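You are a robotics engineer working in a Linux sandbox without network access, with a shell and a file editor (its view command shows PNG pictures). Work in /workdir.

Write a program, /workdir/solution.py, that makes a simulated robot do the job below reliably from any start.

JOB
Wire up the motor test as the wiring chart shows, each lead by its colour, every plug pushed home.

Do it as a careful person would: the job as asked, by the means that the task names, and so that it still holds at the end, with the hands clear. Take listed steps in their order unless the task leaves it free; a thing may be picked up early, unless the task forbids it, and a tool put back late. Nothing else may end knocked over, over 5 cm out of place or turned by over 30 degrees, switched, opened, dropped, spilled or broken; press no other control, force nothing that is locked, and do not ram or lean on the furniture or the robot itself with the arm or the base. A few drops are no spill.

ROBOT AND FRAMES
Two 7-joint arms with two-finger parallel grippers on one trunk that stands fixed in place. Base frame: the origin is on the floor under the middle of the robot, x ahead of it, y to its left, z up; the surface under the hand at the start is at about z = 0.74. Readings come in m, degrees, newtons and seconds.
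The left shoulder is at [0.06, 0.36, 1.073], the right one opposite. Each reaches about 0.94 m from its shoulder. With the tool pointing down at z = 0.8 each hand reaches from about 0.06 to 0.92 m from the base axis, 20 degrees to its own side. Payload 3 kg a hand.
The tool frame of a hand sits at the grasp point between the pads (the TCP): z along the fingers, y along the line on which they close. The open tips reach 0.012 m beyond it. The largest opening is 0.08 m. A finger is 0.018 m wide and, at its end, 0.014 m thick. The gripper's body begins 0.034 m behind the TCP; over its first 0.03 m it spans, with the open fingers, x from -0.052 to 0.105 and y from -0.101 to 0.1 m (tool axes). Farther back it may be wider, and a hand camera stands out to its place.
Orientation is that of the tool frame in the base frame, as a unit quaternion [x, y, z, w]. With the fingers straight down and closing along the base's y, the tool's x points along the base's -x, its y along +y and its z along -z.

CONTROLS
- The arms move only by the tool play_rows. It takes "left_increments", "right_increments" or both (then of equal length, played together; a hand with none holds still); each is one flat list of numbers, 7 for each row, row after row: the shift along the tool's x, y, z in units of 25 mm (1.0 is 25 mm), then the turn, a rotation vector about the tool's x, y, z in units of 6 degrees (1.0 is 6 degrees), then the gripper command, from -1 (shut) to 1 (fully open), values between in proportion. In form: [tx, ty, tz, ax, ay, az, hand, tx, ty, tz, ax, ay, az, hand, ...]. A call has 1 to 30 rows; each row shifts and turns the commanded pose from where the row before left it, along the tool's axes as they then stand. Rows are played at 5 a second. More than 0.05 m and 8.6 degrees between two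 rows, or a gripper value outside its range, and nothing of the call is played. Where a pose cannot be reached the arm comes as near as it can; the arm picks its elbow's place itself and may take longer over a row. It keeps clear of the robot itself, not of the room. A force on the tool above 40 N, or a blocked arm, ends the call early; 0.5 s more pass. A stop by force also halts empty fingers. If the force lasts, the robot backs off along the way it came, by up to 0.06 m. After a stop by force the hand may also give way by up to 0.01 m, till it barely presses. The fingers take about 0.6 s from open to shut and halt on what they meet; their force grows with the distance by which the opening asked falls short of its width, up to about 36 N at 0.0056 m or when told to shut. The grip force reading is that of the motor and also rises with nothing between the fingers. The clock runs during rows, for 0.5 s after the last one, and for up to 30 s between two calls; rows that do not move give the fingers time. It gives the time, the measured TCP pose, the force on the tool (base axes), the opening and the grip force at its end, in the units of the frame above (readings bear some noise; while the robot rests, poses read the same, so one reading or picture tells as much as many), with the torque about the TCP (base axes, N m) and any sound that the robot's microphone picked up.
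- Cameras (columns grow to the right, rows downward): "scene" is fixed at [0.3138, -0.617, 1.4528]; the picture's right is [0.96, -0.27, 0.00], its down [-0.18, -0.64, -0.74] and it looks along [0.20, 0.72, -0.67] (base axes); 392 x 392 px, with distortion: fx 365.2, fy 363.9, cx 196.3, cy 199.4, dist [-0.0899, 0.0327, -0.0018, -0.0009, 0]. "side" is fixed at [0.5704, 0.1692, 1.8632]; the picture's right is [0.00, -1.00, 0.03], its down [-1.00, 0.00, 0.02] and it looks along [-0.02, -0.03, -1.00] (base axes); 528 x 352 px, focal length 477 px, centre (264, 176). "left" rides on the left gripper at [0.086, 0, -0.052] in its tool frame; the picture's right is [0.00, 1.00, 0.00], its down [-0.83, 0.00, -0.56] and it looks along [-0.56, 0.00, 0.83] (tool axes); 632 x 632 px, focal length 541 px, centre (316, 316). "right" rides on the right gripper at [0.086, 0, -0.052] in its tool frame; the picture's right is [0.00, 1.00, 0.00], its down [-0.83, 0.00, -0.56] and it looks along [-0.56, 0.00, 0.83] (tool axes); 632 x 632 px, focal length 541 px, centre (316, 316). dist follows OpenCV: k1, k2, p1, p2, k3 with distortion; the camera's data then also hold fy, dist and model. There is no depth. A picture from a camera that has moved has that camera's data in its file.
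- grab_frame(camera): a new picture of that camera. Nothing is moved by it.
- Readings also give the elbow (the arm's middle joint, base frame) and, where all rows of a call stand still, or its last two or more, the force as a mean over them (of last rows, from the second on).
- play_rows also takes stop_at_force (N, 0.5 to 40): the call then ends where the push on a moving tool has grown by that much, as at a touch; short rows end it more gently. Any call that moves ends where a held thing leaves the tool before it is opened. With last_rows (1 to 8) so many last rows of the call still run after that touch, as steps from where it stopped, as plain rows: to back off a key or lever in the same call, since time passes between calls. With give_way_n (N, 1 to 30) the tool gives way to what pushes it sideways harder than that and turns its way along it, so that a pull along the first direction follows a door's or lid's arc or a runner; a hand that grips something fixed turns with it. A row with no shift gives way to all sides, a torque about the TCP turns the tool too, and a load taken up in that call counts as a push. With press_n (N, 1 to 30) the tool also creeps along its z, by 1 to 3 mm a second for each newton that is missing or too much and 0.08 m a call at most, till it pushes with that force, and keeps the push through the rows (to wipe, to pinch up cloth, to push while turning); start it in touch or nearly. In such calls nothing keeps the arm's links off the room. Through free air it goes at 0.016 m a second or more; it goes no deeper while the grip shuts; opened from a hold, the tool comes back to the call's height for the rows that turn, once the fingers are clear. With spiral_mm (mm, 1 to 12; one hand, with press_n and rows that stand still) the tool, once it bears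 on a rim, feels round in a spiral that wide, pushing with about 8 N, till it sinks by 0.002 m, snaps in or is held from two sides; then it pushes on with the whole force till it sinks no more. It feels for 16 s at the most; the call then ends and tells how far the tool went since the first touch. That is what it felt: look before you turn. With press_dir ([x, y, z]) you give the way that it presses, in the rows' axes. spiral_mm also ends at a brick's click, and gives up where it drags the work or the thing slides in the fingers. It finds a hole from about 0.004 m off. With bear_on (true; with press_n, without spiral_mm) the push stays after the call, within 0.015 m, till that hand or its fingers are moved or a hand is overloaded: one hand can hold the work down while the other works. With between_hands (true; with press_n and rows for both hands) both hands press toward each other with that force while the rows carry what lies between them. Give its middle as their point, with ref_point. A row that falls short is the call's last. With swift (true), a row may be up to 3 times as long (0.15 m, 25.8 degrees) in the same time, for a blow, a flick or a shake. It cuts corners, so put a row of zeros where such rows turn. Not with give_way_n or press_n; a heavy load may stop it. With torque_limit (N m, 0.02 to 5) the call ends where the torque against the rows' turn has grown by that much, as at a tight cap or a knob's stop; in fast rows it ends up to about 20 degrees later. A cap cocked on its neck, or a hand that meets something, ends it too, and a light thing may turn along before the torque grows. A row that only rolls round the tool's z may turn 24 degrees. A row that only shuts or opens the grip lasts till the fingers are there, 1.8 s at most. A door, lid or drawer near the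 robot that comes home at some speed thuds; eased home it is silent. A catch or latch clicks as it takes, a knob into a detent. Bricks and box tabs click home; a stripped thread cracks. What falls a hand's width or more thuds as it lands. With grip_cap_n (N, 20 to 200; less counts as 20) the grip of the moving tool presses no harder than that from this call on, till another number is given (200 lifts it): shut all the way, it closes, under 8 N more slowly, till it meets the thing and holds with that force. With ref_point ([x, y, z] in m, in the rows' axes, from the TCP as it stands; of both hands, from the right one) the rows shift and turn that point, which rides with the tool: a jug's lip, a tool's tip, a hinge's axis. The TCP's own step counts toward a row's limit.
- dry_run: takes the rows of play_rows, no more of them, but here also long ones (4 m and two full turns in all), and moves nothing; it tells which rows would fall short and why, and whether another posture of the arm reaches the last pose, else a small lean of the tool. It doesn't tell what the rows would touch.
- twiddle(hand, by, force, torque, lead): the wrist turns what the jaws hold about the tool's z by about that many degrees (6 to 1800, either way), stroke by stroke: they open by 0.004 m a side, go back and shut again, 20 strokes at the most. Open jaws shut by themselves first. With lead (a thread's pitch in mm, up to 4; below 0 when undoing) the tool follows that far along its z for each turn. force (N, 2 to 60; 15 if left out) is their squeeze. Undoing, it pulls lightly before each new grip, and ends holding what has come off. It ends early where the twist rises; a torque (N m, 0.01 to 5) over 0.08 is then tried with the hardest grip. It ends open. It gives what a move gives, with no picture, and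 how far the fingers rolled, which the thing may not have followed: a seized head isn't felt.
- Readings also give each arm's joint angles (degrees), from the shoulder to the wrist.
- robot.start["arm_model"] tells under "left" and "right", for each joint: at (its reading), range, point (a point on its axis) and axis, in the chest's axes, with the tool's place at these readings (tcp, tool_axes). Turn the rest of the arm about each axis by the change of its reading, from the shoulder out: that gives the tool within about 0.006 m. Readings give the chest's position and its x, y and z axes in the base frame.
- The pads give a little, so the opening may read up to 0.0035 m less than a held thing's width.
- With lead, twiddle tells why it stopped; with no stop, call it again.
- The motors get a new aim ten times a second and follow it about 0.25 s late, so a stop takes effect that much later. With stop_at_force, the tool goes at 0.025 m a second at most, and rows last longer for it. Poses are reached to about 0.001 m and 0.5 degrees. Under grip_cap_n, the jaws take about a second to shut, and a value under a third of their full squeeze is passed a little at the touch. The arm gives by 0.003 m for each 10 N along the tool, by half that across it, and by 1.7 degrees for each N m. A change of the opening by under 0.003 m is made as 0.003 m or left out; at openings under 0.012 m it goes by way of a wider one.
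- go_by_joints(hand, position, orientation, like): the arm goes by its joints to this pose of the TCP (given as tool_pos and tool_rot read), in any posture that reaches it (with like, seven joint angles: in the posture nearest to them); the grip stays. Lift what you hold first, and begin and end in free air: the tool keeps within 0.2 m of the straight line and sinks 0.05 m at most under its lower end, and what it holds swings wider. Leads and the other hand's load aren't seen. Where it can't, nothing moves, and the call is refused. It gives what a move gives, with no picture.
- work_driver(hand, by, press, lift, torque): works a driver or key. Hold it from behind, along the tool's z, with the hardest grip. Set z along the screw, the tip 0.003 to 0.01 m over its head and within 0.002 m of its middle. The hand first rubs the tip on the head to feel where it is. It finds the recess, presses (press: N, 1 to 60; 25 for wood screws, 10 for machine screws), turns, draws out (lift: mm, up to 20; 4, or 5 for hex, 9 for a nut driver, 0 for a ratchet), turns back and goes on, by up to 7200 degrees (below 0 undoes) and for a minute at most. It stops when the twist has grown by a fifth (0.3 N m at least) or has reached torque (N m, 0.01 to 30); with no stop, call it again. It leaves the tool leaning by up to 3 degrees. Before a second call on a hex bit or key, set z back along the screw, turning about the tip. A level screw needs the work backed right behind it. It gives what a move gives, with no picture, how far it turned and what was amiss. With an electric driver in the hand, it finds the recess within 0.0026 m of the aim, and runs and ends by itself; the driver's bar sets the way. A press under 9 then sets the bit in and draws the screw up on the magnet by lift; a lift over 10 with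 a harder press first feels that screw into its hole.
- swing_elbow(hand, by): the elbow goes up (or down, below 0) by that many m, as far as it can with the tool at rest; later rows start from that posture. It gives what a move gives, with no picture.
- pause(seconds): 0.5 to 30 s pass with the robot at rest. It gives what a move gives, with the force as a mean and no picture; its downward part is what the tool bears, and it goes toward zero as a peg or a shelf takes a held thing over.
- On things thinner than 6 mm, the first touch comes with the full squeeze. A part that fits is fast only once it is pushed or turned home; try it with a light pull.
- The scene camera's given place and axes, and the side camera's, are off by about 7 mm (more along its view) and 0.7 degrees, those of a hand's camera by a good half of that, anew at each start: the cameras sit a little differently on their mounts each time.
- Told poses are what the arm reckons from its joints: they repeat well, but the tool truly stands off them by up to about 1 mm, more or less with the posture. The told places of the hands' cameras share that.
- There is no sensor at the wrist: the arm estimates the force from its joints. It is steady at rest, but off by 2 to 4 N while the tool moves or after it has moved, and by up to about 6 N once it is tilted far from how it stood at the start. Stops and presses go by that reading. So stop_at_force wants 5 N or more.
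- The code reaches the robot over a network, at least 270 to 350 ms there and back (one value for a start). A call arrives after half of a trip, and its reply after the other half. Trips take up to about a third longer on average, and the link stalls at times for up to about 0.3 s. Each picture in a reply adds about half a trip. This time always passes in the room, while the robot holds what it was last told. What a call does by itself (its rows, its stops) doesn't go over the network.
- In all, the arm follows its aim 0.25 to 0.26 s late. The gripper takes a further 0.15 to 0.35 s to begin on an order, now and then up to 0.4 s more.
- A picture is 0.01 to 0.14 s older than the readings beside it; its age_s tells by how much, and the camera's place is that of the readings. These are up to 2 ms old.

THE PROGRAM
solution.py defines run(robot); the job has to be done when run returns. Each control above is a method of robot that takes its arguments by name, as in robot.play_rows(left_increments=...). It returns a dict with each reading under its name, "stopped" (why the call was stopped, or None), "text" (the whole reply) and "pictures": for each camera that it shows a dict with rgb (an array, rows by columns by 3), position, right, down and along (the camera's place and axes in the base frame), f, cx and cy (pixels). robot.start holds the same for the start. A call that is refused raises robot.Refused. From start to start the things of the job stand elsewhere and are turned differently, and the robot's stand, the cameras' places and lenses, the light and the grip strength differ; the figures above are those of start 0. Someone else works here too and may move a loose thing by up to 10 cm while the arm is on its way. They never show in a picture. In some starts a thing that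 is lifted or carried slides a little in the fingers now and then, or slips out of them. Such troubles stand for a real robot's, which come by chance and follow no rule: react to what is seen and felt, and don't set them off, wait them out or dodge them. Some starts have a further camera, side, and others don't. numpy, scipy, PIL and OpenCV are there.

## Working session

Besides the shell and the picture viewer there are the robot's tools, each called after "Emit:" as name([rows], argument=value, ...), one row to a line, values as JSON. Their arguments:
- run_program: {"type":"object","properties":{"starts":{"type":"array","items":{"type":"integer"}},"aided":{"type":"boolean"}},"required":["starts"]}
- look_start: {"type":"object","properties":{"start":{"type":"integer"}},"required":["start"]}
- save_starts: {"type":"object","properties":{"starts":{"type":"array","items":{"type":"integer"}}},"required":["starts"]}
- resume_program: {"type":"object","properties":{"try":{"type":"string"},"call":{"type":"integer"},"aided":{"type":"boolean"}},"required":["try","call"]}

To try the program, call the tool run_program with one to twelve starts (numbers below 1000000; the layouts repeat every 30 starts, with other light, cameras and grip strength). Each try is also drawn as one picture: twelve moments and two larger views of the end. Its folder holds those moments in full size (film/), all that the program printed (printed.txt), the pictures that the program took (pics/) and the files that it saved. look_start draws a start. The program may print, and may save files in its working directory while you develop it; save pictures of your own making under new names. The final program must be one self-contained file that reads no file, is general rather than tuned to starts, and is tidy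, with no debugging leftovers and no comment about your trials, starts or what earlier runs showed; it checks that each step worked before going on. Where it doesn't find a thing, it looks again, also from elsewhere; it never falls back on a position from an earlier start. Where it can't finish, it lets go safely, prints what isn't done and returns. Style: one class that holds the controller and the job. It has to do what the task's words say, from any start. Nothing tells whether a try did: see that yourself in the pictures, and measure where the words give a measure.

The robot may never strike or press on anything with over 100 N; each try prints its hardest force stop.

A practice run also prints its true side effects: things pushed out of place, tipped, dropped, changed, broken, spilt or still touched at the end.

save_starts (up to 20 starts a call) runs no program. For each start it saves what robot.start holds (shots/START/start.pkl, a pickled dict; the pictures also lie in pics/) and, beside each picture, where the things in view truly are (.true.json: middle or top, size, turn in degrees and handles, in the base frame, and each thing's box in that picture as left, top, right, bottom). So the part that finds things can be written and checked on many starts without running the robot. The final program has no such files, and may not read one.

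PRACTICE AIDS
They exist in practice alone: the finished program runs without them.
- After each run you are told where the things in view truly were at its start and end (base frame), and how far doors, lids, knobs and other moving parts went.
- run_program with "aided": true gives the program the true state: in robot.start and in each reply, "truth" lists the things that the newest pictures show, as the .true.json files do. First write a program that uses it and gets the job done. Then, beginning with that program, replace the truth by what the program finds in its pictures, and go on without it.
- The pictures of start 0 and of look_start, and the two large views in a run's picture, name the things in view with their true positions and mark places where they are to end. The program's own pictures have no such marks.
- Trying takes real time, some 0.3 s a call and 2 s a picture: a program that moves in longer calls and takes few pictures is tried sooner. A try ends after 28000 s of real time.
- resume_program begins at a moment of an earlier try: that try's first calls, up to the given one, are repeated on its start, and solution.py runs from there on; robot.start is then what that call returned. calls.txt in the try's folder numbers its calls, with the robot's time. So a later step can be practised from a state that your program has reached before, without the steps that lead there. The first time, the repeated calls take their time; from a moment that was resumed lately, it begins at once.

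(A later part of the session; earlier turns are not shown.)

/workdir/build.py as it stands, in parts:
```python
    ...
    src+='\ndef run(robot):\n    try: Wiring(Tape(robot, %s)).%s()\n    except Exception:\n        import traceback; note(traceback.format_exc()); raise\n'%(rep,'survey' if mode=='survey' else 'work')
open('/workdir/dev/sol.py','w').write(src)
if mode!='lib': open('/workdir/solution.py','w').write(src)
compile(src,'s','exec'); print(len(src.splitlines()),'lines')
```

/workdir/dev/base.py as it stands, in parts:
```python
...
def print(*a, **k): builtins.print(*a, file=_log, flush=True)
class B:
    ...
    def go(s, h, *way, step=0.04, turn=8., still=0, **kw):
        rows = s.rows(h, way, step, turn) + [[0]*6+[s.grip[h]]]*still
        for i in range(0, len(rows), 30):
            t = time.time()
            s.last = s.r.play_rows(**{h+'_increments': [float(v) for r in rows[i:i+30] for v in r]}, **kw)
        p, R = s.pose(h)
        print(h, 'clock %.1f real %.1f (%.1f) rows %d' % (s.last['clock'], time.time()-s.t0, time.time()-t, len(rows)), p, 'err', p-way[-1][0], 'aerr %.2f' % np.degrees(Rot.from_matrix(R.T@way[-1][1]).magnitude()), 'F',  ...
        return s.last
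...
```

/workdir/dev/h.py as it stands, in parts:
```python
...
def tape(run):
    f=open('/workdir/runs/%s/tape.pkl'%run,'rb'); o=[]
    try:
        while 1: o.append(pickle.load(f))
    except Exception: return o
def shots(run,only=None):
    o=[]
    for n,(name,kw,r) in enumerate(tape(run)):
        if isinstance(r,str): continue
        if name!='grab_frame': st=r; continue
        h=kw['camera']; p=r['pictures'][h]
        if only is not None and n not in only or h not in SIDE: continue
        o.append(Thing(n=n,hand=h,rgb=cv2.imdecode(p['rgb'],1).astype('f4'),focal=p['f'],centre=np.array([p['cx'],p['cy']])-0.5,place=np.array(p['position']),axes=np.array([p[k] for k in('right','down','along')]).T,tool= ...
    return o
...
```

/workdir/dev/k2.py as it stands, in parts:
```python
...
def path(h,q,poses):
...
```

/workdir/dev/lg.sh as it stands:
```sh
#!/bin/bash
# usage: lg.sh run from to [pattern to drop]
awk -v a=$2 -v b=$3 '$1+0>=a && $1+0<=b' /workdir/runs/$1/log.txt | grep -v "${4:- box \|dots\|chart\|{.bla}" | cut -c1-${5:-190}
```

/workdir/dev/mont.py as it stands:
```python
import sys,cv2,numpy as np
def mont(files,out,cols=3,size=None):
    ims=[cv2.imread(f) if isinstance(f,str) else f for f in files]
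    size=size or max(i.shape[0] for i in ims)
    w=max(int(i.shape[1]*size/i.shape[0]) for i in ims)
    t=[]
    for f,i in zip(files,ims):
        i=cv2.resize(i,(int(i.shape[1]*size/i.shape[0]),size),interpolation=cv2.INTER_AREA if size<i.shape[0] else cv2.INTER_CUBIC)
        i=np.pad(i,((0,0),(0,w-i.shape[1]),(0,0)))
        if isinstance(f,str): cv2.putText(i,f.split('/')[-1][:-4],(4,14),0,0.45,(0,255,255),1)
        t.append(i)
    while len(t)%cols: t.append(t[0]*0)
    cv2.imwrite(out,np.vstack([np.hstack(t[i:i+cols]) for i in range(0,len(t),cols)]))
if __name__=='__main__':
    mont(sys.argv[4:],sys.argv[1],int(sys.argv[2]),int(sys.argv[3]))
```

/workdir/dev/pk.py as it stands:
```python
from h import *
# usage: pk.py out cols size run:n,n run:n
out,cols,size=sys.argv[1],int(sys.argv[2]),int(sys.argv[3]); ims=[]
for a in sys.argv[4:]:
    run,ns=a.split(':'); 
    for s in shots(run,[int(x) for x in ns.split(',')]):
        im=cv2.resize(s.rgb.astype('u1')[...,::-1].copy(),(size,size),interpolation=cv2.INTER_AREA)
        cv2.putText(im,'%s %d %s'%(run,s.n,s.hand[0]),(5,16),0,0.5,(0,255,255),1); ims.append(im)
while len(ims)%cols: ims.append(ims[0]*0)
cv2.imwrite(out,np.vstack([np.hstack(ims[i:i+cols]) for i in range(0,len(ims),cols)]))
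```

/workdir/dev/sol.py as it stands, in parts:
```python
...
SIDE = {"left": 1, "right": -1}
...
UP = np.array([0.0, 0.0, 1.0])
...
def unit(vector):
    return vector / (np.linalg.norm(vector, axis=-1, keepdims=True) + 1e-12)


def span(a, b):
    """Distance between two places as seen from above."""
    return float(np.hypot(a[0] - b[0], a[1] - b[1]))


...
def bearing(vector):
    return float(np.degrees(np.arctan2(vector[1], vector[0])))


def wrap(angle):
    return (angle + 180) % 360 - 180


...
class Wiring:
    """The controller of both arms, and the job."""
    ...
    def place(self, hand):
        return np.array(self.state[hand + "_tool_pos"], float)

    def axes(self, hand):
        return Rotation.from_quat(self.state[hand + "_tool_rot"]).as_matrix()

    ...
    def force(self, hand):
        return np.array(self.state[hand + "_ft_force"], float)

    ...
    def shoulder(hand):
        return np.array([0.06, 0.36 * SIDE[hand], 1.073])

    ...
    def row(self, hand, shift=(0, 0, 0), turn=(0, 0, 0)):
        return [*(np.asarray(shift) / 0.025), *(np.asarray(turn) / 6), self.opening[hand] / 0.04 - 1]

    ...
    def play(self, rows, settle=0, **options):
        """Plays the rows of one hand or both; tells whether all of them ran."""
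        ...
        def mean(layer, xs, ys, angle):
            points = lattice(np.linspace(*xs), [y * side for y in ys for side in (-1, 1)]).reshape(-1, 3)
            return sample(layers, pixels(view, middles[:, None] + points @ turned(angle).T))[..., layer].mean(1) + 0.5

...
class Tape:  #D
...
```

```bash
cd /workdir; for r in runs/027_*; do echo "## $r"; grep "PULL\|SHIFTS\|take\|STOP\|Error" $r/log.txt | cut -c1-170; done
```

```text
## runs/027_start0
 15   36 take True [0.4432 0.2285 0.7551] [-25.7778   0.       0.    ]
 17   40 PULL 0.04 [-0.4 -0.5 -1.3] [([0.402, 0.212, 0.765], -160.0, 90), ([0.42, 0.194, 0.746], -211.0, 90)]
 19   42 PULL 0.08 [-0.4 -0.1 -1.6] [([0.364, 0.2, 0.77], -160.0, 91), ([0.417, 0.194, 0.746], -218.0, 90)]
 20   44 PULL 0.12 [-0.7  1.   0.2] [([0.327, 0.185, 0.778], -160.0, 90), ([0.414, 0.193, 0.746], -226.0, 90)]
 22   46 PULL 0.16 [-1.5  0.3 -0.2] [([0.289, 0.172, 0.782], -160.0, 90), ([0.41, 0.192, 0.746], -234.0, 90)]
 23   48 PULL 0.20 [-0.7  0.2 -0.2] [([0.251, 0.158, 0.788], -160.0, 90), ([0.408, 0.19, 0.746], -238.0, 90)]
 25   50 PULL 0.24 [-0.8 -0.3  0. ] [([0.214, 0.145, 0.795], -160.0, 90), ([0.403, 0.188, 0.746], -235.0, 90)]
 26   51 PULL 0.26 [-1.4  0.2 -1.2] [([0.196, 0.137, 0.798], -160.0, 90), ([0.396, 0.183, 0.746], -224.0, 90)]
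 27   52 PULL up 0.87 [-1.4  0.  -1. ] [([0.196, 0.137, 0.8], -160.0, 90), ([0.393, 0.18, 0.746], -219.0, 90)]
 28   54 PULL up 0.95 [-1.2  0.1 -1.2] [([0.196, 0.137, 0.8], -160.0, 90), ([0.393, 0.18, 0.746], -219.0, 90)]
 29   55 PULL up 1.03 [-1.1  0.  -1. ] [([0.196, 0.137, 0.8], -160.0, 90), ([0.393, 0.18, 0.746], -219.0, 90)]
 30   56 PULL up 1.11 [-1.7  0.  -1.5] [([0.197, 0.136, 0.8], -160.0, 90), ([0.393, 0.18, 0.746], -219.0, 90)]
 31   57 PULL up 1.20 [-1.7  0.  -1.5] [([0.197, 0.136, 0.8], -160.0, 90), ([0.393, 0.18, 0.746], -219.0, 90)]
 48   82 SHIFTS {}
## runs/027_start14
 15   36 take True [0.6059 0.2409 0.7551] [-8.7912  0.      0.    ]
 17   39 PULL 0.04 [ 2.6  0.5 -0.8] [([0.563, 0.245, 0.764], -185.0, 90), ([0.597, 0.202, 0.746], -188.0, 90)]
 19   41 PULL 0.08 [ 2.1 -0.3 -1.4] [([0.523, 0.249, 0.769], -185.0, 90), ([0.598, 0.202, 0.746], -188.0, 90)]
 20   43 PULL 0.12 [ 9.4 -1.9 -2.1] [([0.485, 0.251, 0.777], -185.0, 90), ([0.604, 0.203, 0.746], -190.0, 92)]
 22   45 PULL 0.16 [10.1 -0.3 -2.1] [([0.444, 0.255, 0.782], -185.0, 90)]
 23   46 PULL 0.20 [13.1 -2.5 -0.6] [([0.405, 0.259, 0.789], -185.0, 90)]
 25   48 PULL 0.24 [14.6 -2.2 -2.3] [([0.363, 0.263, 0.794], -185.0, 90)]
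 26   50 PULL 0.26 [14.1 -1.1 -4. ] [([0.344, 0.264, 0.797], -185.0, 90)]
 27   51 PULL up 0.87 [11.3 -2.9 -5.9] [([0.342, 0.263, 0.86], -185.0, 90)]
 28   53 PULL up 0.95 [12.  -1.1 -8.6] [([0.343, 0.264, 0.94], -185.0, 92)]
 29   55 PULL up 1.03 [ 6.9  0.  -8.6] [([0.343, 0.265, 1.019], -184.0, 100)]
 30   57 PULL up 1.11 [ 5.8 -1.3 -9.5] [([0.348, 0.263, 1.092], -175.0, 140)]
 31   59 PULL up 1.20 [ 0.6 -0.6 -1.3] [([0.347, 0.264, 1.184], -175.0, 141)]
 45   80 SHIFTS {'stand': ([-46.0, -17.0], 22)}
 52  107 take True [ 0.4512 -0.2251  0.755 ] [33.4974  0.      0.    ]
 54  110 PULL 0.04 [-0.7  0.1  1.1] [([0.425, -0.193, 0.746], -143.0, 90), ([0.44, -0.266, 0.764], -106.0, 91)]
 56  112 PULL 0.08 [-0.3  1.8  1.1] [([0.424, -0.193, 0.746], -142.0, 90), ([0.43, -0.305, 0.771], -105.0, 91)]
 57  114 PULL 0.12 [0.2 0.2 0.4] [([0.424, -0.193, 0.746], -141.0, 90), ([0.419, -0.344, 0.776], -105.0, 90)]
 59  116 PULL 0.16 [-1.2  1.5  1. ] [([0.424, -0.193, 0.746], -141.0, 90), ([0.409, -0.383, 0.783], -105.0, 91)]
 60  118 PULL 0.20 [-0.7  2.1  2.1] [([0.423, -0.191, 0.746], -153.0, 90), ([0.398, -0.421, 0.787], -105.0, 90)]
 62  120 PULL 0.24 [-1.2  1.2  0.8] [([0.421, -0.19, 0.746], -170.0, 90), ([0.389, -0.461, 0.795], -105.0, 91)]
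 63  121 PULL 0.26 [-0.8  2.   1.2] [([0.421, -0.19, 0.746], -178.0, 90), ([0.382, -0.478, 0.798], -105.0, 91)]
 64  123 PULL up 0.87 [-0.9 -0.2  1.4] [([0.421, -0.191, 0.746], -189.0, 90), ([0.383, -0.479, 0.861], -105.0, 91)]
 65  124 PULL up 0.95 [-0.8  0.9  0.8] [([0.422, -0.189, 0.746], -210.0, 90), ([0.382, -0.478, 0.941], -105.0, 91)]
 66  126 PULL up 1.03 [-0.4  0.1  0.5] [([0.423, -0.189, 0.746], -226.0, 90), ([0.383, -0.479, 1.021], -105.0, 90)]
 67  128 PULL up 1.11 [0.7 1.  0.8] [([0.423, -0.223, 0.747], 67.0, 87), ([0.382, -0.478, 1.102], -105.0, 91)]
 68  130 PULL up 1.20 [-1.5  0.4 -0.7] [([0.417, -0.524, 0.764], 26.0, 20), ([0.383, -0.479, 1.191], -105.0, 91)]
 85  160 SHIFTS {}
## runs/027_start18
 15   38 take True [0.4532 0.2162 0.7551] [-15.7979   0.       0.    ]
 17   41 PULL 0.04 [ 0.6 -2.2 -0.1] [([0.413, 0.198, 0.765], -156.0, 90), ([0.434, 0.178, 0.746], -204.0, 90)]
 19   43 PULL 0.08 [-0.3 -2.1  0.2] [([0.377, 0.18, 0.77], -155.0, 91), ([0.427, 0.179, 0.746], -220.0, 90)]
 20   45 PULL 0.12 [-0.1 -0.9 -0.6] [([0.34, 0.163, 0.777], -155.0, 91), ([0.422, 0.178, 0.746], -232.0, 90)]
 22   47 PULL 0.16 [ 0.8 -0.6 -1. ] [([0.305, 0.147, 0.782], -155.0, 90), ([0.413, 0.178, 0.746], -251.0, 90)]
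 23   49 PULL 0.20 [ 0.5 -1.7 -0.2] [([0.267, 0.13, 0.788], -155.0, 90), ([0.407, 0.178, 0.746], -261.0, 90)]
 25   51 PULL 0.24 [ 0.4 -0.3  0.4] [([0.232, 0.113, 0.794], -155.0, 90), ([0.396, 0.178, 0.746], 78.0, 90)]
 26   53 PULL 0.28 [ 1.1 -1.1 -0.5] [([0.196, 0.096, 0.8], -155.0, 90), ([0.389, 0.181, 0.746], 44.0, 90)]
 28   56 PULL up 0.87 [ 0.  -2.1 -0.6] [([0.196, 0.096, 0.862], -155.0, 90), ([0.389, 0.183, 0.746], 34.0, 90)]
 29   57 PULL up 0.95 [-1.1 -2.2 -0.9] [([0.196, 0.095, 0.941], -155.0, 90), ([0.387, 0.188, 0.746], 23.0, 90)]
 30   59 PULL up 1.03 [-0.3 -1.5  0. ] [([0.197, 0.095, 1.021], -155.0, 90), ([0.385, 0.193, 0.746], -155.0, 90)]
 31   61 PULL up 1.11 [-1.4 -1.3 -1.2] [([0.196, 0.096, 1.101], -155.0, 90), ([0.38, 0.199, 0.746], -141.0, 90)]
 32   63 PULL up 1.20 [ 0.  -0.3  0.1] [([0.196, 0.095, 1.191], -155.0, 90), ([0.197, 0.036, 0.756], -14.0, 17)]
 51  101 SHIFTS {}
## runs/027_start22
 15   37 take True [0.4362 0.3777 0.755 ] [-17.4749   0.       0.    ]
 17   40 PULL 0.04 [ 6.  -1.7  0.6] [([0.413, 0.412, 0.764], -235.0, 90), ([0.433, 0.336, 0.746], -201.0, 90)]
 19   43 PULL 0.08 [ 3.1 -2.2  0.9] [([0.387, 0.446, 0.771], -235.0, 90), ([0.468, 0.319, 0.746], -203.0, 90)]
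 20   44 PULL 0.12 [ 7.9 -3.9  0.8] [([0.366, 0.478, 0.775], -235.0, 91), ([0.478, 0.31, 0.748], -196.0, 95)]
 22   46 PULL 0.16 [ 1.6 -0.4  1. ] [([0.34, 0.512, 0.782], -235.0, 90), ([0.463, 0.306, 0.751], -10.0, 109)]
 23   48 PULL 0.20 [ 4.6 -5.   1.4] [([0.322, 0.544, 0.788], -235.0, 90), ([0.449, 0.294, 0.751], 47.0, 109)]
 25   50 PULL 0.24 [ 8.6 -6.8  0. ] [([0.295, 0.576, 0.794], -235.0, 91), ([0.415, 0.278, 0.751], 82.0, 109)]
 26   52 PULL 0.28 [ 6.5 -6.5 -1.1] [([0.274, 0.609, 0.799], -235.0, 90), ([0.384, 0.263, 0.751], -265.0, 109)]
 28   54 PULL up 0.87 [ 5.4 -5.2 -1.9] [([0.273, 0.609, 0.859], -235.0, 91), ([0.37, 0.257, 0.751], -260.0, 108)]
 29   56 PULL up 0.95 [ 5.7 -6.1 -4.8] [([0.273, 0.609, 0.938], -235.0, 95), ([0.338, 0.255, 0.75], -245.0, 107)]
 30   58 STOP stopped in row 5 (left hand): the held thing left the tool; the commanded pose is now the measured one
 30   58 PULL up 1.03 [ 0.3 -0.5  0.2] [([0.26, 0.657, 0.746], 74.0, 90), ([0.305, 0.297, 0.75], -229.0, 107)]
 31   59 PULL up 1.11 [2.4 0.3 0.4] [([0.259, 0.657, 0.746], 73.0, 90), ([0.305, 0.297, 0.75], -229.0, 107)]
 32   61 PULL up 1.20 [1.2 2.3 1.3] [([0.259, 0.657, 0.746], 73.0, 90), ([0.305, 0.297, 0.75], -229.0, 107)]
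 35   71 STOP stopped in row 12 (left hand): the force on the tool passed its limit at 40 N (the readings are from after the stop); the commanded pose is now the measured
 49   93 SHIFTS {'stand': ([-141.0, 87.0], 59)}
## runs/027_start25
 15   41 take True [ 0.5148 -0.26    0.755 ] [29.7966  0.      0.    ]
 17   44 PULL 0.04 [0.2 0.6 2. ] [([0.489, -0.227, 0.746], -137.0, 90), ([0.489, -0.295, 0.765], -125.0, 90)]
 19   46 PULL 0.08 [0.4 0.6 1.4] [([0.484, -0.229, 0.746], -123.0, 90), ([0.467, -0.33, 0.77], -125.0, 91)]
 20   47 PULL 0.12 [0.8 0.1 0.5] [([0.483, -0.229, 0.746], -121.0, 90), ([0.444, -0.361, 0.776], -125.0, 91)]
 22   50 PULL 0.16 [0.2 0.1 1.1] [([0.474, -0.227, 0.746], -139.0, 90), ([0.421, -0.394, 0.783], -125.0, 90)]
 23   51 PULL 0.20 [-0.9 -0.7  1.2] [([0.474, -0.227, 0.746], -141.0, 90), ([0.397, -0.427, 0.789], -125.0, 90)]
 25   53 PULL 0.24 [-0.1 -0.3  1.3] [([0.474, -0.225, 0.746], -144.0, 90), ([0.375, -0.46, 0.795], -125.0, 90)]
 26   55 PULL 0.28 [1.8 3.2 1.4] [([0.495, -0.199, 0.746], -156.0, 90), ([0.353, -0.492, 0.801], -125.0, 90)]
 28   57 PULL up 0.87 [ 1.7  1.7 -0.4] [([0.506, -0.183, 0.746], -174.0, 91), ([0.352, -0.492, 0.862], -125.0, 90)]
 29   59 PULL up 0.95 [ 2.8  1.6 -2. ] [([0.524, -0.169, 0.749], -168.0, 102), ([0.352, -0.492, 0.941], -125.0, 90)]
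 30   61 PULL up 1.03 [ 2.   2.1 -2.3] [([0.49, -0.205, 0.75], -185.0, 105), ([0.353, -0.493, 1.021], -125.0, 91)]
 31   62 PULL up 1.11 [ 1.2  1.4 -1.5] [([0.456, -0.263, 0.746], -33.0, 90), ([0.353, -0.493, 1.102], -125.0, 91)]
 32   64 PULL up 1.20 [-0.4 -0.3  0.4] [([0.415, -0.542, 0.758], 79.0, 45), ([0.352, -0.493, 1.192], -125.0, 91)]
 47   90 SHIFTS {'voltmeter': ([-87.0, -96.0], -9)}
## runs/027_start27
 15   39 take True [0.557  0.3523 0.755 ] [-3.7977  0.      0.    ]
 17   42 PULL 0.04 [ 9.2  0.  -1.2] [([0.519, 0.352, 0.765], -180.0, 90), ([0.566, 0.312, 0.747], -184.0, 95)]
 19   44 PULL 0.08 [10.5  1.7 -1.4] [([0.475, 0.352, 0.77], -180.0, 91), ([0.574, 0.311, 0.749], -185.0, 99)]
 20   45 PULL 0.12 [16.3  1.2 -3.8] [([0.453, 0.352, 0.776], -180.0, 96), ([0.575, 0.31, 0.749], -186.0, 100)]
 22   47 STOP stopped in row 3 (left hand): the held thing left the tool; the commanded pose is now the measured one
 22   47 PULL 0.16 [-1.8  1.2  1.6] [([0.551, 0.221, 0.746], -112.0, 90), ([0.575, 0.31, 0.749], -185.0, 101)]
 23   49 PULL 0.18 [-0.9  1.5  0.3] [([0.551, 0.221, 0.746], -112.0, 90), ([0.575, 0.31, 0.749], -185.0, 101)]
 24   50 PULL up 0.87 [-0.7  2.2  0.9] [([0.551, 0.221, 0.746], -112.0, 90), ([0.575, 0.31, 0.749], -185.0, 101)]
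 25   52 PULL up 0.95 [ 0.2  3.8 -0.7] [([0.551, 0.221, 0.746], -112.0, 90), ([0.575, 0.31, 0.749], -185.0, 101)]
 26   54 PULL up 1.03 [-0.3  0.9 -0.6] [([0.551, 0.221, 0.746], -112.0, 90), ([0.575, 0.31, 0.749], -185.0, 101)]
 27   56 PULL up 1.11 [-2.   1.  -0.4] [([0.551, 0.221, 0.746], -112.0, 90), ([0.575, 0.31, 0.749], -185.0, 101)]
 28   58 PULL up 1.20 [-1.   2.1 -0.9] [([0.551, 0.221, 0.746], -112.0, 90), ([0.575, 0.31, 0.749], -185.0, 101)]
 42   81 SHIFTS {'supply': ([-18.0, -6.0], 11)}
```

```bash
cd /workdir; dev/lg.sh 025_start14 200 250 'box \|peck\|held' 170 | head -60; cd dev; python3 pk.py ../v/a.png 3 500 025_start14:$(python3 - <<'E'
from h import *
print(','.join(str(s.n) for s in shots('025_start14') if 238<s.n<262)[:11])
E
)
```

```text
200  429    move right [0.5325 0.1479 0.99  ] [165.  -0.  -0.] err [ 0.8  0.5 -1. ] F [-0.8  0.1  0.3] w 0.0244 q [  42   30    6   88   -4   62 -116]
200  429 ===== black ['supply NEG', 'stand A']
201  436    swing right [ 0.451  -0.2259  0.97  ] [33.  0.  0.] [ 16 -14   3 151   1  43 -16] None
202  438    move right [ 0.451  -0.2259  0.8552] [33.  0.  0.] err [-0.4 -0.1  0.1] F [ 0.8 -0.2  1.8] w 0.0203 q [ 15   3   4 154   0  23 -14]
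203  438    hindrance 0 -0.045 0.00 0.00 0.76
203  438 grasp black right [ 0.4515 -0.225   0.755 ] [33.  0.  0.]  0 cost 2.3 score 0.80 [ 0.4515 -0.225   0.7458] -147 TRUE [([0.426, -0.193, 0.746], -146.0, 90), ([0.4
204  440    move right [ 0.4515 -0.225   0.79  ] [33.  0.  0.] err [-0.3 -0.5 -0.3] F [-1.1  0.9  3. ] w 0.0203 q [ 16  16   2 152  -3  12 -12]
205  443    move right [ 0.4515 -0.225   0.755 ] [33.  0.  0.] err [0.6 0.4 0. ] F [-0.6  0.6  2.3] w 0.0203 q [ 17  23   1 150  -4   7 -11]
206  444    fingers right 0 0.0104 32.1
206  444 outward 48 [ 0.5323 -0.2034  0.74  ] [ 0.5156 -0.2398  0.74  ] True
207  448    move right [ 0.5156 -0.2398  0.97  ] [33.  0.  0.] err [ 1.3 -1.1 -0.3] F [ 0.7 -0.2 -0.1] w 0.0104 q [ 12  -4   3 140   0  44 -19]
208  450    swing right [ 0.5169 -0.2409  0.9697] [-35.   0.   0.] [  9  -5   6 140   0  44  49] None
208  450 spot [0.4   0.1   0.746] cost 0.7 room 0.107 apart 0.057 anchor 0.198
209  456    move right [0.3703 0.0598 1.22  ] [-20.   0.   0.] err [2.2 0.7 1.8] F [-0.1  0.2  2.1] w 0.0104 q [ 24  -8  27 104   4  82  71]
210  459    move right [ 0.55   -0.0761  1.0289] [-90.   0.  35.] err [ 0.6 -0.6 -0.2] F [-0.9  1.3  1.4] w 0.0104 q [ 11   2  12 128  47  46  82]
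210  459    move left [0.55   0.1495 1.0875] [-90.   0. -75.] err [ 0.6  0.3 -0.5] F [-2.5 -1.6 -3.4] w 0.0264 q [  16    0  -13  131   80   78 -130]
212  462    move left [ 0.5505 -0.045   1.0366] [-90.   0. -73.] err [-0.2 -0.3  0.5] F [-1.5 -1.1 -3.6] w 0.0264 q [  28   12    0  122   98   59 -133]
213  464    fingers left 0 0.0023 31.4
214  466    fingers right 0.03 0.0296 0.0
215  469    move right [ 0.5505 -0.077   1.018 ] [-90.   0. 127.] err [-0.   0.2  1. ] F [ 1.4  0.3 -1.7] w 0.0296 q [ -3  35  12 124 107 116  22]
217  471    fingers right 0 0.0113 32.1
218  473    fingers left 0.026 0.0264 0.0
219  474    move left [0.5505 0.0126 1.0537] [-90.   0. -73.] err [ 0.6 -0.5  0.1] F [ 0.7 -2.2 -3.3] w 0.0264 q [  24    7   -3  127   93   63 -131]
220  478    move right [ 0.5503 -0.0767  1.0186] [-45.   0.   0.] err [0.4 0.  0.3] F [-1.   0.   1.3] w 0.0113 q [ 26   6   4 119  -1  55  76]
220  478    move left [0.42 0.48 1.1 ] [-90.   0.   0.] err [ 0.5  0.5 -1.1] F [ 0.7  0.8 -1.8] w 0.0264 q [  -7  -32  -10  145   -5   66 -104]
220  478 insert stand A right yaw 200.0
221  484    swing right [0.5926 0.1454 0.9676] [200.   0.   0.] [  42   39    3   76   -2   64 -155] None
222  486    move right [0.5926 0.1454 0.8706] [200.   0.   0.] err [0.4 0.3 0.6] F [-0.1  0.5  1.2] w 0.0113 q [  41   46    4   80   -3   54 -155]
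223  486 ring [-0.2  0.5  0. ] 0.29
224  489    move right [0.5935 0.1462 0.8206] [200.   0.   1.] err [ 0.4 -0.2 -0.9] F [-0.9  0.3  2.3] w 0.0113 q [  42   51    2   79   -3   49 -155]
225  489 ring [ 0.  -0.7  0. ] 0.35
226  492    move right [0.5952 0.1464 0.8097] [200.   0.  -3.] err [-0.6 -0.1  0.1] F [-1.2  1.3  1.9] w 0.0113 q [  41   54    3   73   -2   55 -156]
229  498 press 26 False [0.5944 0.1458 0.7648] F [-8.  -7.  26.8] w 0.0113
230  499 rise 0.00  None
231  501    fingers right 0.018 0.0183 0.0
233  503    move right [0.5928 0.1454 0.7982] [200.   0.   0.] err [ 0.8 -0.6  0.1] F [-0.7  0.7  1. ] w 0.0183 q [  41   53    3   78   -3   49 -155]
234  504    fingers right 0 0.0113 32.3
235  507 press 30 True [0.5957 0.1466 0.7567] F [-9.  -8.7 29.2] w 0.0113
236  508 rise 0.10  None
236  508 home stand A True [ 3.  -0.1 16.2] tip_error 1.6
237  510    fingers right 0.024 0.0241 0.0
238  512    move right [0.5929 0.145  0.99  ] [200.   0.  -0.] err [ 0.5 -1.8 -0.5] F [0.1 0.5 0.6] w 0.0241 q [  41   38    4   75   -3   67 -155]
239  515    swing left [0.42 0.48 1.1 ] [0. 0. 0.] [-19 -31   0 145   0  66 -19] None
240  519    swing right [ 0.42 -0.48  1.1 ] [0. 0. 0.] [-18 -31   0 145   0  66 -18] None
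241  522    move left [0.5746 0.47   1.1541] [ 0.  0. 22.] err [-0.7 -0.7  0. ] F [ 1.5  1.6 -2.4] w 0.0444 q [-16   8   6  93  -4 100 -10]
241  522    move right [ 0.5746 -0.36    1.1541] [ 0.  0. 22.] err [-0.3  0.3 -1.6] F [ 0.3  1.5 -0.7] w 0.0441 q [-11   7  12  95  -1 100   1]
244  525    move left [0.6346 0.24   1.1541] [ 0.  0. 22.] err [ 1.   0.5 -0.2] F [ 0.1  0.5 -0.9] w 0.0444 q [ -1  22  14  75   0 105  14]
244  525    move right [ 0.6346 -0.1     1.1541] [ 0.  0. 22.] err [-0.1  0.3  0.2] F [-0.7  0.4 -0.4] w 0.0441 q [  9  32  20  60   0 109  28]
247  529    move left [0.3542 0.2    1.1171] [0. 0. 3.] err [ 2.3  0.4 -1. ] F [ 0.7 -0.1 -0.4] w 0.0444 q [  6 -40  18 147  13  76  16]
247  529    move right [ 0.3542 -0.14    1.1171] [0. 0. 3.] err [ 1.3 -0.7 -0.8] F [-0.9 -0.3  0.5] w 0.0441 q [  9 -36  23 143  15  74  23]
249  529 ===== black ['supply NEG']
250  537    swing right [ 0.42 -0.48  1.1 ] [90.  0.  0.] [ -16  -31   -2  145   -1   66 -107] None
```

View /workdir/v/a.png

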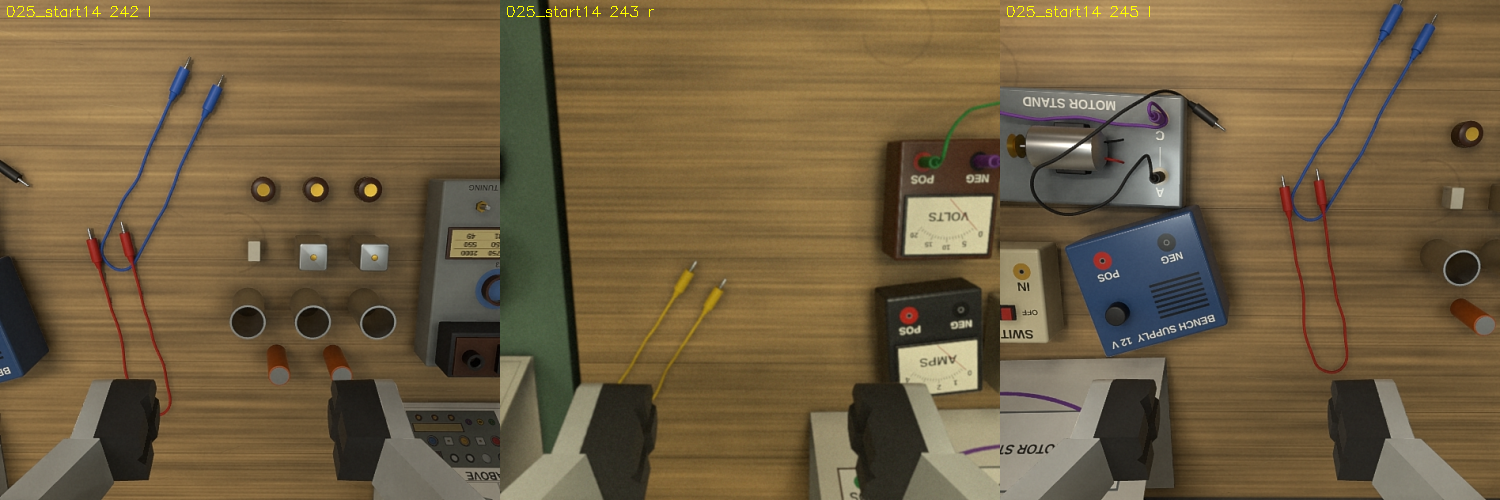

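```bash
cd /workdir/dev; cat > t38.py <<'E'
from h import *
run,col,a,b=sys.argv[1],sys.argv[2],int(sys.argv[3]),int(sys.argv[4]); last=None
for n,(name,kw,r) in enumerate(tape(run)):
    if isinstance(r,str) or not a<=n<=b: continue
    s=[(x['centre'],x['yaw']-90,x['tilt']) for x in r.get('truth') or [] if x['name']==col+' plug']
    if s!=last: print(n,name[:4],s)
    last=s
E
python3 t38.py 025_start14 black 206 226
cat > t39.py <<'E'
from h import *
import glob
R=[]
for run in sorted(glob.glob('/workdir/runs/02[45]_start*')):
    run=os.path.basename(run); T=tape(run); prev=None
    for n,(name,kw,r) in enumerate(T):
        if isinstance(r,str) or name=='grab_frame': continue
        if kw.get('press_n',0)>20:
            h=[k for k in kw if 'incr' in k][0].split('_')[0]
            p0,p1=np.array(prev[h+'_tool_pos']),np.array(r[h+'_tool_pos']); rad=unit((p0-Wiring.shoulder(h))*[1,1,0]); tan=np.cross(UP,rad)
            F0,F1=np.array(prev[h+'_ft_force']),np.array(r[h+'_ft_force'])
            rot=(Rotation.from_quat(r[h+'_tool_rot'])*Rotation.from_quat(prev[h+'_tool_rot']).inv()).as_rotvec(degrees=True)
            A=Rotation.from_quat(prev[h+'_tool_rot']).as_matrix()
            R.append((run,n,h,kw['press_n'],'snap' in str(r.get('heard')),span(p0,Wiring.shoulder(h)),(p1-p0)@rad*1000,(p1-p0)@tan*1000*SIDE[h],(p1-p0)[2]*1000,F0@rad,F1@rad,F1@tan*SIDE[h],rot@tan,rot@rad*SIDE[h],wrap(bearing(A[:,0])-bearing(rad)),np.array(r[h+'_ft_torque'])@tan))
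        prev=r
pickle.dump(R,open('press.pkl','wb'))
print('reach drad dtan dz F0rad Frad Ftan rot_tan rot_rad relyaw tq')
for lo,hi in((0.3,0.5),(0.5,0.56),(0.56,0.62),(0.62,0.68),(0.68,0.8)):
    for ok in (True,False):
        X=np.array([r[5:] for r in R if r[3]==26 and r[4]==ok and lo<=r[5]<hi])
        if len(X): print(lo,ok,len(X),X.mean(0).round(2),X.std(0).round(1))
E
python3 t39.py
```

```text
206 play [([0.426, -0.193, 0.746], -146.0, 90), ([0.448, -0.227, 0.746], -147.0, 90)]
207 play [([0.426, -0.193, 0.746], -146.0, 90), ([0.513, -0.243, 0.961], -147.0, 91)]
208 go_b [([0.426, -0.193, 0.746], -146.0, 90), ([0.513, -0.238, 0.961], -215.0, 90)]
209 play [([0.327, -0.001, 0.775], -16.0, 24), ([0.369, 0.062, 1.213], -200.0, 90)]
210 play [([0.416, 0.133, 0.749], -115.0, 72), ([0.55, -0.068, 1.024], 90.0, 125)]
211 grab [([0.421, 0.142, 0.749], -122.0, 72), ([0.55, -0.069, 1.023], 90.0, 125)]
212 play [([0.481, 0.198, 0.749], -125.0, 72), ([0.55, -0.068, 1.023], 90.0, 125)]
213 play [([0.501, 0.207, 0.749], -127.0, 72), ([0.55, -0.069, 1.023], 90.0, 125)]
214 play [([0.512, 0.211, 0.749], -127.0, 72), ([0.551, -0.069, 1.023], 90.0, 125)]
215 play [([0.519, 0.212, 0.749], -129.0, 71), ([0.551, -0.069, 1.023], 90.0, 125)]
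216 grab [([0.521, 0.213, 0.749], -128.0, 72), ([0.551, -0.069, 1.023], 90.0, 125)]
217 play [([0.532, 0.212, 0.749], -135.0, 72), ([0.55, -0.069, 1.023], 89.0, 125)]
218 play [([0.535, 0.208, 0.746], -137.0, 90), ([0.55, -0.069, 1.023], 90.0, 125)]
220 play [([0.53, 0.194, 0.746], -129.0, 90), ([0.551, -0.078, 1.009], -225.0, 1)]
221 go_b [([0.525, 0.197, 0.746], 55.0, 90), ([0.591, 0.145, 0.958], 19.0, 1)]
222 play [([0.527, 0.196, 0.746], -126.0, 90), ([0.592, 0.145, 0.862], 20.0, 0)]
223 grab [([0.527, 0.196, 0.746], -126.0, 90), ([0.592, 0.145, 0.861], 20.0, 1)]
224 play [([0.527, 0.195, 0.746], -126.0, 90), ([0.593, 0.146, 0.81], 19.0, 0)]
225 grab [([0.527, 0.195, 0.746], -126.0, 90), ([0.593, 0.145, 0.81], 19.0, 0)]
226 play [([0.527, 0.195, 0.746], -126.0, 90), ([0.593, 0.146, 0.8], 19.0, 4)]
reach drad dtan dz F0rad Frad Ftan rot_tan rot_rad relyaw tq
0.3 True 10 [ 0.47  0.54  0.14 -6.91 -1.3  -7.4   1.26 -0.15 -0.03 -6.64  0.13] [ 0.   0.5  0.2  0.7  1.8  2.1  1.8  0.1  0.1 48.3  0.1]
0.5 True 23 [ 0.53  0.59  0.21 -6.9  -1.13 -7.96  1.03 -0.15  0.04 12.3   0.11] [ 0.   0.4  0.3  0.5  2.   1.6  1.7  0.2  0.1 37.8  0.2]
0.5 False 2 [ 0.54  1.62  0.51 -4.4  -0.92 -5.43 -0.32 -0.49  0.16  4.85 -0.01] [ 0.   0.6  0.2  1.5  2.1  1.1  2.3  0.3  0.  23.1  0.2]
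0.56 True 32 [ 0.59  0.6   0.2  -6.92 -1.16 -8.74  0.31 -0.18  0.09 26.68  0.14] [ 0.   0.3  0.3  0.4  1.9  2.3  1.9  0.2  0.1 45.9  0.2]
0.56 False 1 [ 0.62  1.47  0.37 -5.1  -1.78 -8.99 -0.16 -0.42  0.18 23.26  0.  ] [0. 0. 0. 0. 0. 0. 0. 0. 0. 0. 0.]
0.62 True 40 [ 0.65  0.76  0.19 -7.38 -1.34 -9.39  0.26 -0.25  0.04 20.18  0.15] [ 0.   0.4  0.3  1.   2.4  2.6  2.   0.2  0.1 49.4  0.1]
0.62 False 6 [ 0.65  1.56  0.17 -7.77 -1.58 -8.98  0.79 -0.5   0.13 21.23  0.03] [ 0.   0.4  0.3  8.5  3.4  2.6  1.3  0.2  0.2 44.   0.3]
0.68 True 51 [ 0.72  0.98  0.34 -7.55 -1.16 -9.42  0.71 -0.26  0.09 -3.8   0.15] [ 0.   0.5  0.4  1.4  2.5  2.9  1.4  0.2  0.1 46.2  0.2]
0.68 False 9 [  0.72   1.32   0.28  -3.21  -3.03 -10.    -0.67  -0.52   0.14 -26.38   0.12] [ 0.   0.6  0.3  0.7  2.4  1.8  1.2  0.2  0.1 24.4  0.2]
```

```bash
cd /workdir; dev/lg.sh 025_start20 304 333 'box ' 200; sed -n 308,316p runs/025_start20/calls.txt | cut -c1-200; cd dev; python3 t38.py 025_start20 red 308 333
```

```text
304  683    move left [0.7337 0.2407 0.8586] [-182.    0.   -1.] err [ 0.5 -1.3  0.3] F [ 1.5 -2.   1.1] w 0.0114 q [   4   39    8   94   -6   48 -168]
305  683 held score 3.47 sides 0.88 face 1.00 front [-1.   0.7 22.8] slant 0.7 TRUE [[0.9, 1.4, 9.9, 3.0, 0]]
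305  683 ring [0.3 0.4 0. ] 0.61
306  686    move left [0.7345 0.2404 0.8484] [-182.    0.   -1.] err [-0.1  0.8 -0.4] F [ 1.2 -3.5  0.8] w 0.0114 q [   4   40    8   94   -7   47 -168]
307  687    move left [0.7345 0.2404 0.8484] [-182.    0.   -1.] err [-0.7 -0.4 -0.2] F [ 2.8 -1.4  0.9] w 0.0114 q [   3   40    8   94   -6   47 -169]
308  688 peck (0, 0) start [-0.6 -0.6  2.8] end [-0.2 -0.3 -1.6] depth 1.6 F [-3.4 -3.5  7.4]
310  691    move left [0.7334 0.2404 0.8468] [-182.    0.   -1.] err [ 0.3 -0.2  0.1] F [-0.3 -2.6  1.1] w 0.0114 q [   3   40    8   94   -7   47 -168]
311  692 peck (0, 0) start [ 0.1 -0.1  3.1] end [-0.2 -0.3 -3.5] depth 5.1 F [-2.  -1.7  6.8]
312  694 peck (0, 0) start [ 0.1 -0.1  3.1] end [-0.5 -0.6 -7.2] depth 8.8 F [ 0.1 -1.7  5.5]
313  696 press 26 False [0.7353 0.2392 0.799 ] F [-8.1 -0.6 24.7] w 0.0114
314  698 rise 0.00  None
315  700    fingers left 0.018 0.0182 0.1
316  700 held score 0.00 sides 0.92 face 0.00 front [ 1.1  0.8 21.7] slant 1.0 TRUE [[1.0, 1.4, 7.3, 4.0, 1]]
317  701    move left [0.7338 0.2397 0.8316] [-182.    0.    0.] err [-0.   0.3 -0.2] F [ 0.  -2.4  2.2] w 0.0182 q [   3   42    8   95   -8   44 -168]
318  703    fingers left 0 0.0114 25.2
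319  706 press 30 False [0.7382 0.2396 0.796 ] F [-8.1  1.8 29.6] w 0.0114
320  707 rise 0.00  None
321  709    fingers left 0.018 0.0182 0.0
322  709 held score 0.00 sides 0.75 face 0.64 front [-2.   0.5 22.4] slant 0.3 TRUE [[-1.8, 0.8, 4.3, 6.0, 2]]
323  711    move left [0.7341 0.2393 0.8279] [-182.    0.    0.] err [-1.1 -0.4 -0.4] F [ 0.9 -2.6  3.6] w 0.0182 q [   3   42    8   94   -8   45 -168]
324  713    fingers left 0 0.0114 25.4
325  715 press 30 False [0.7376 0.2391 0.7939] F [-10.6   2.2  29.9] w 0.0114
326  717 rise 0.00  None
327  718    fingers left 0.018 0.0182 0.1
328  718 held score 0.00 sides 0.67 face 0.43 front [ 1.4 -1.3 20.7] slant 0.5 TRUE [[2.4, -0.6, 1.1, 6.0, 2]]
329  720    move left [0.7338 0.2397 0.8264] [-182.    0.    0.] err [-0.4  0.2  0.1] F [-1.6 -2.4  3.6] w 0.0182 q [   3   42    9   94   -8   44 -167]
330  722    fingers left 0 0.0114 25.1
331  724 press 30 False [0.737  0.2399 0.7921] F [-11.    0.3  29.5] w 0.0114
332  726 rise 0.00  None
332  726 home supply POS False [ 1.9 -0.4 18.9] tip_error 2.5
333  728    fingers left 0.024 0.0243 0.0
308 689.6 s play_rows
309 690.9 s play_rows
310 692.4 s play_rows
311 693.8 s play_rows
312 696.3 s play_rows
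313 697.9 s play_rows
314 699.8 s play_rows
315 700.1 s grab_frame
316 701.4 s play_rows
308 play [([0.626, 0.462, 0.746], -265.0, 90), ([0.735, 0.239, 0.835], 3.0, 1)]
309 play [([0.627, 0.462, 0.746], -265.0, 90), ([0.736, 0.24, 0.844], 3.0, 1)]
310 play [([0.626, 0.462, 0.746], -265.0, 90), ([0.735, 0.239, 0.837], 3.0, 1)]
311 play [([0.626, 0.462, 0.746], -265.0, 90), ([0.734, 0.239, 0.831], 3.0, 1)]
312 play [([0.626, 0.462, 0.746], -265.0, 90), ([0.734, 0.239, 0.827], 3.0, 1)]
313 play [([0.626, 0.462, 0.746], -265.0, 90), ([0.735, 0.239, 0.825], 4.0, 4)]
315 play [([0.626, 0.462, 0.746], -265.0, 90), ([0.734, 0.239, 0.825], 4.0, 1)]
317 play [([0.626, 0.462, 0.746], -265.0, 90), ([0.734, 0.239, 0.825], 4.0, 2)]
318 play [([0.626, 0.462, 0.746], -265.0, 90), ([0.734, 0.239, 0.825], 3.0, 1)]
319 play [([0.627, 0.462, 0.746], -264.0, 90), ([0.735, 0.239, 0.825], 6.0, 4)]
320 play [([0.627, 0.462, 0.746], -264.0, 90), ([0.735, 0.239, 0.825], 6.0, 3)]
321 play [([0.627, 0.462, 0.746], -264.0, 90), ([0.734, 0.239, 0.825], 6.0, 2)]
323 play [([0.628, 0.462, 0.746], -88.0, 90), ([0.734, 0.239, 0.825], 6.0, 2)]
324 play [([0.628, 0.462, 0.746], -86.0, 90), ([0.735, 0.239, 0.825], 5.0, 2)]
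325 play [([0.629, 0.462, 0.746], -85.0, 90), ([0.735, 0.239, 0.825], 6.0, 4)]
327 play [([0.629, 0.462, 0.746], -85.0, 90), ([0.735, 0.239, 0.825], 6.0, 2)]
331 play [([0.63, 0.462, 0.746], -85.0, 90), ([0.735, 0.239, 0.825], 6.0, 4)]
333 play [([0.63, 0.462, 0.746], -85.0, 90), ([0.735, 0.239, 0.825], 5.0, 2)]
```

```bash
cd /workdir; cat > dev/x2.py <<'E'
class X(Wiring):
    def go(self):
        hand = min(SIDE, key=lambda h: self.place(h)[2]); self.opening[hand] = 0
        p0 = self.place(hand); rad = unit((p0 - self.shoulder(hand)) * [1, 1, 0]); A = self.axes(hand)
        def tell(t):
            tr = [(x["centre"], x["tilt"]) for x in self.robot.truth or [] if "plug" in x["name"] and span(x["centre"], p0) < 0.015]
            print(t, "drad %.1f dz %.1f" % ((self.place(hand) - p0) @ rad * 1000, (self.place(hand) - p0)[2] * 1000), "Frad %.1f" % (self.force(hand) @ rad), self.force(hand), self.state.get("heard"), tr, self.state["stopped"])
        way = (-UP @ A).tolist()
        tell("start")
        VARIANT
        self.play({hand: [self.row(hand)] * 4}, press_n=4, press_dir=way); tell("relax")
def run(robot):
    X(Tape(robot)).go()
E
cat > dev/xv.sh <<'E'
#!/bin/bash
cd /workdir; python3 - "$1" "$2" <<'P'
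import sys
s=open('dev/sol.py').read()+open('dev/'+sys.argv[1]).read().replace('VARIANT',sys.argv[2]); compile(s,'s','exec'); open('solution.py','w').write(s)
P
E
chmod +x dev/xv.sh; dev/xv.sh x2.py 'self.play({hand: [self.row(hand, -0.0005 * rad @ A)] * 5 + [self.row(hand)] * 3}, press_n=26, press_dir=way); tell("shift2.5")'
```

```text
(no output)
```

Emit:
resume_program(try="025_start20", call=311, aided=true)

```text
start 20: the program ran to its end; ended at 697 s after 2 calls; force stops 0; side effects: mt red lead b is still touched; picture: runs/028_start20/film.png
truly, at the start (base frame, m): red lead middle [0.699, 0.45, 0.742]; red plug middle [0.569, 0.481, 0.746], turned -95.0 degrees; red plug middle [0.565, 0.441, 0.746], turned -95.0 degrees; yellow lead middle [0.635, -0.182, 0.742]; yellow plug middle [0.498, -0.181, 0.746], turned -65.0 degrees; yellow plug middle [0.515, -0.217, 0.746], turned -65.0 degrees; blue lead middle [0.598, 0.39, 0.742]; blue plug middle [0.468, 0.422, 0.746], turned -95.0 degrees; blue plug middle [0.464, 0.382, 0.746], turned -95.0 degrees; black lead middle [0.751, -0.129, 0.743]; black plug middle [0.622, -0.091, 0.746], turned -98.0 degrees; black plug middle [0.617, -0.131, 0.746], turned -98.0 degrees; green lead middle [0.803, 0.397, 0.742]; green plug middle [0.672, 0.424, 0.746], turned -96.0 degrees; green plug middle [0.67, 0.384, 0.746], turned -93.0 degrees; purple lead middle [0.625, -0.128, 0.742]
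truly, at the end (base frame, m): red lead middle [0.659, 0.314, 0.793]; red plug middle [0.684, 0.501, 0.746], turned 2.0 degrees; red plug middle [0.734, 0.239, 0.826], turned 96.0 degrees; yellow lead middle [0.636, -0.181, 0.742]; yellow plug middle [0.5, -0.178, 0.746], turned -64.0 degrees; yellow plug middle [0.515, -0.217, 0.746], turned -65.0 degrees; blue lead middle [0.655, 0.041, 0.814]; blue plug middle [0.739, 0.025, 0.801], turned 79.0 degrees; blue plug middle [0.649, 0.107, 0.783], turned 171.0 degrees; black lead middle [0.644, 0.336, 0.795]; black plug middle [0.652, 0.297, 0.783], turned 110.0 degrees; green lead middle [0.517, 0.01, 0.784]; green plug middle [0.567, -0.035, 0.801], turned 66.0 degrees; green plug middle [0.589, 0.108, 0.783], turned 119.0 degrees; purple lead middle [0.575, 0.156, 0.803]; purple plug middle [0.592, 0.298, 0.783], turned 178.0 degrees
start drad 0.0 dz 0.0 Frad -3.0 [-3.   0.4 16.3] None [([0.736, 0.239, 0.835], 1)] None
shift2.5 drad -0.6 dz -9.8 Frad -1.6 [-2.2 -3.  25. ] None [([0.735, 0.239, 0.826], 4)] None
relax drad -1.3 dz -9.4 Frad 7.8 [ 7.1 -4.8  3.1] None [([0.734, 0.239, 0.826], 2)] None
```

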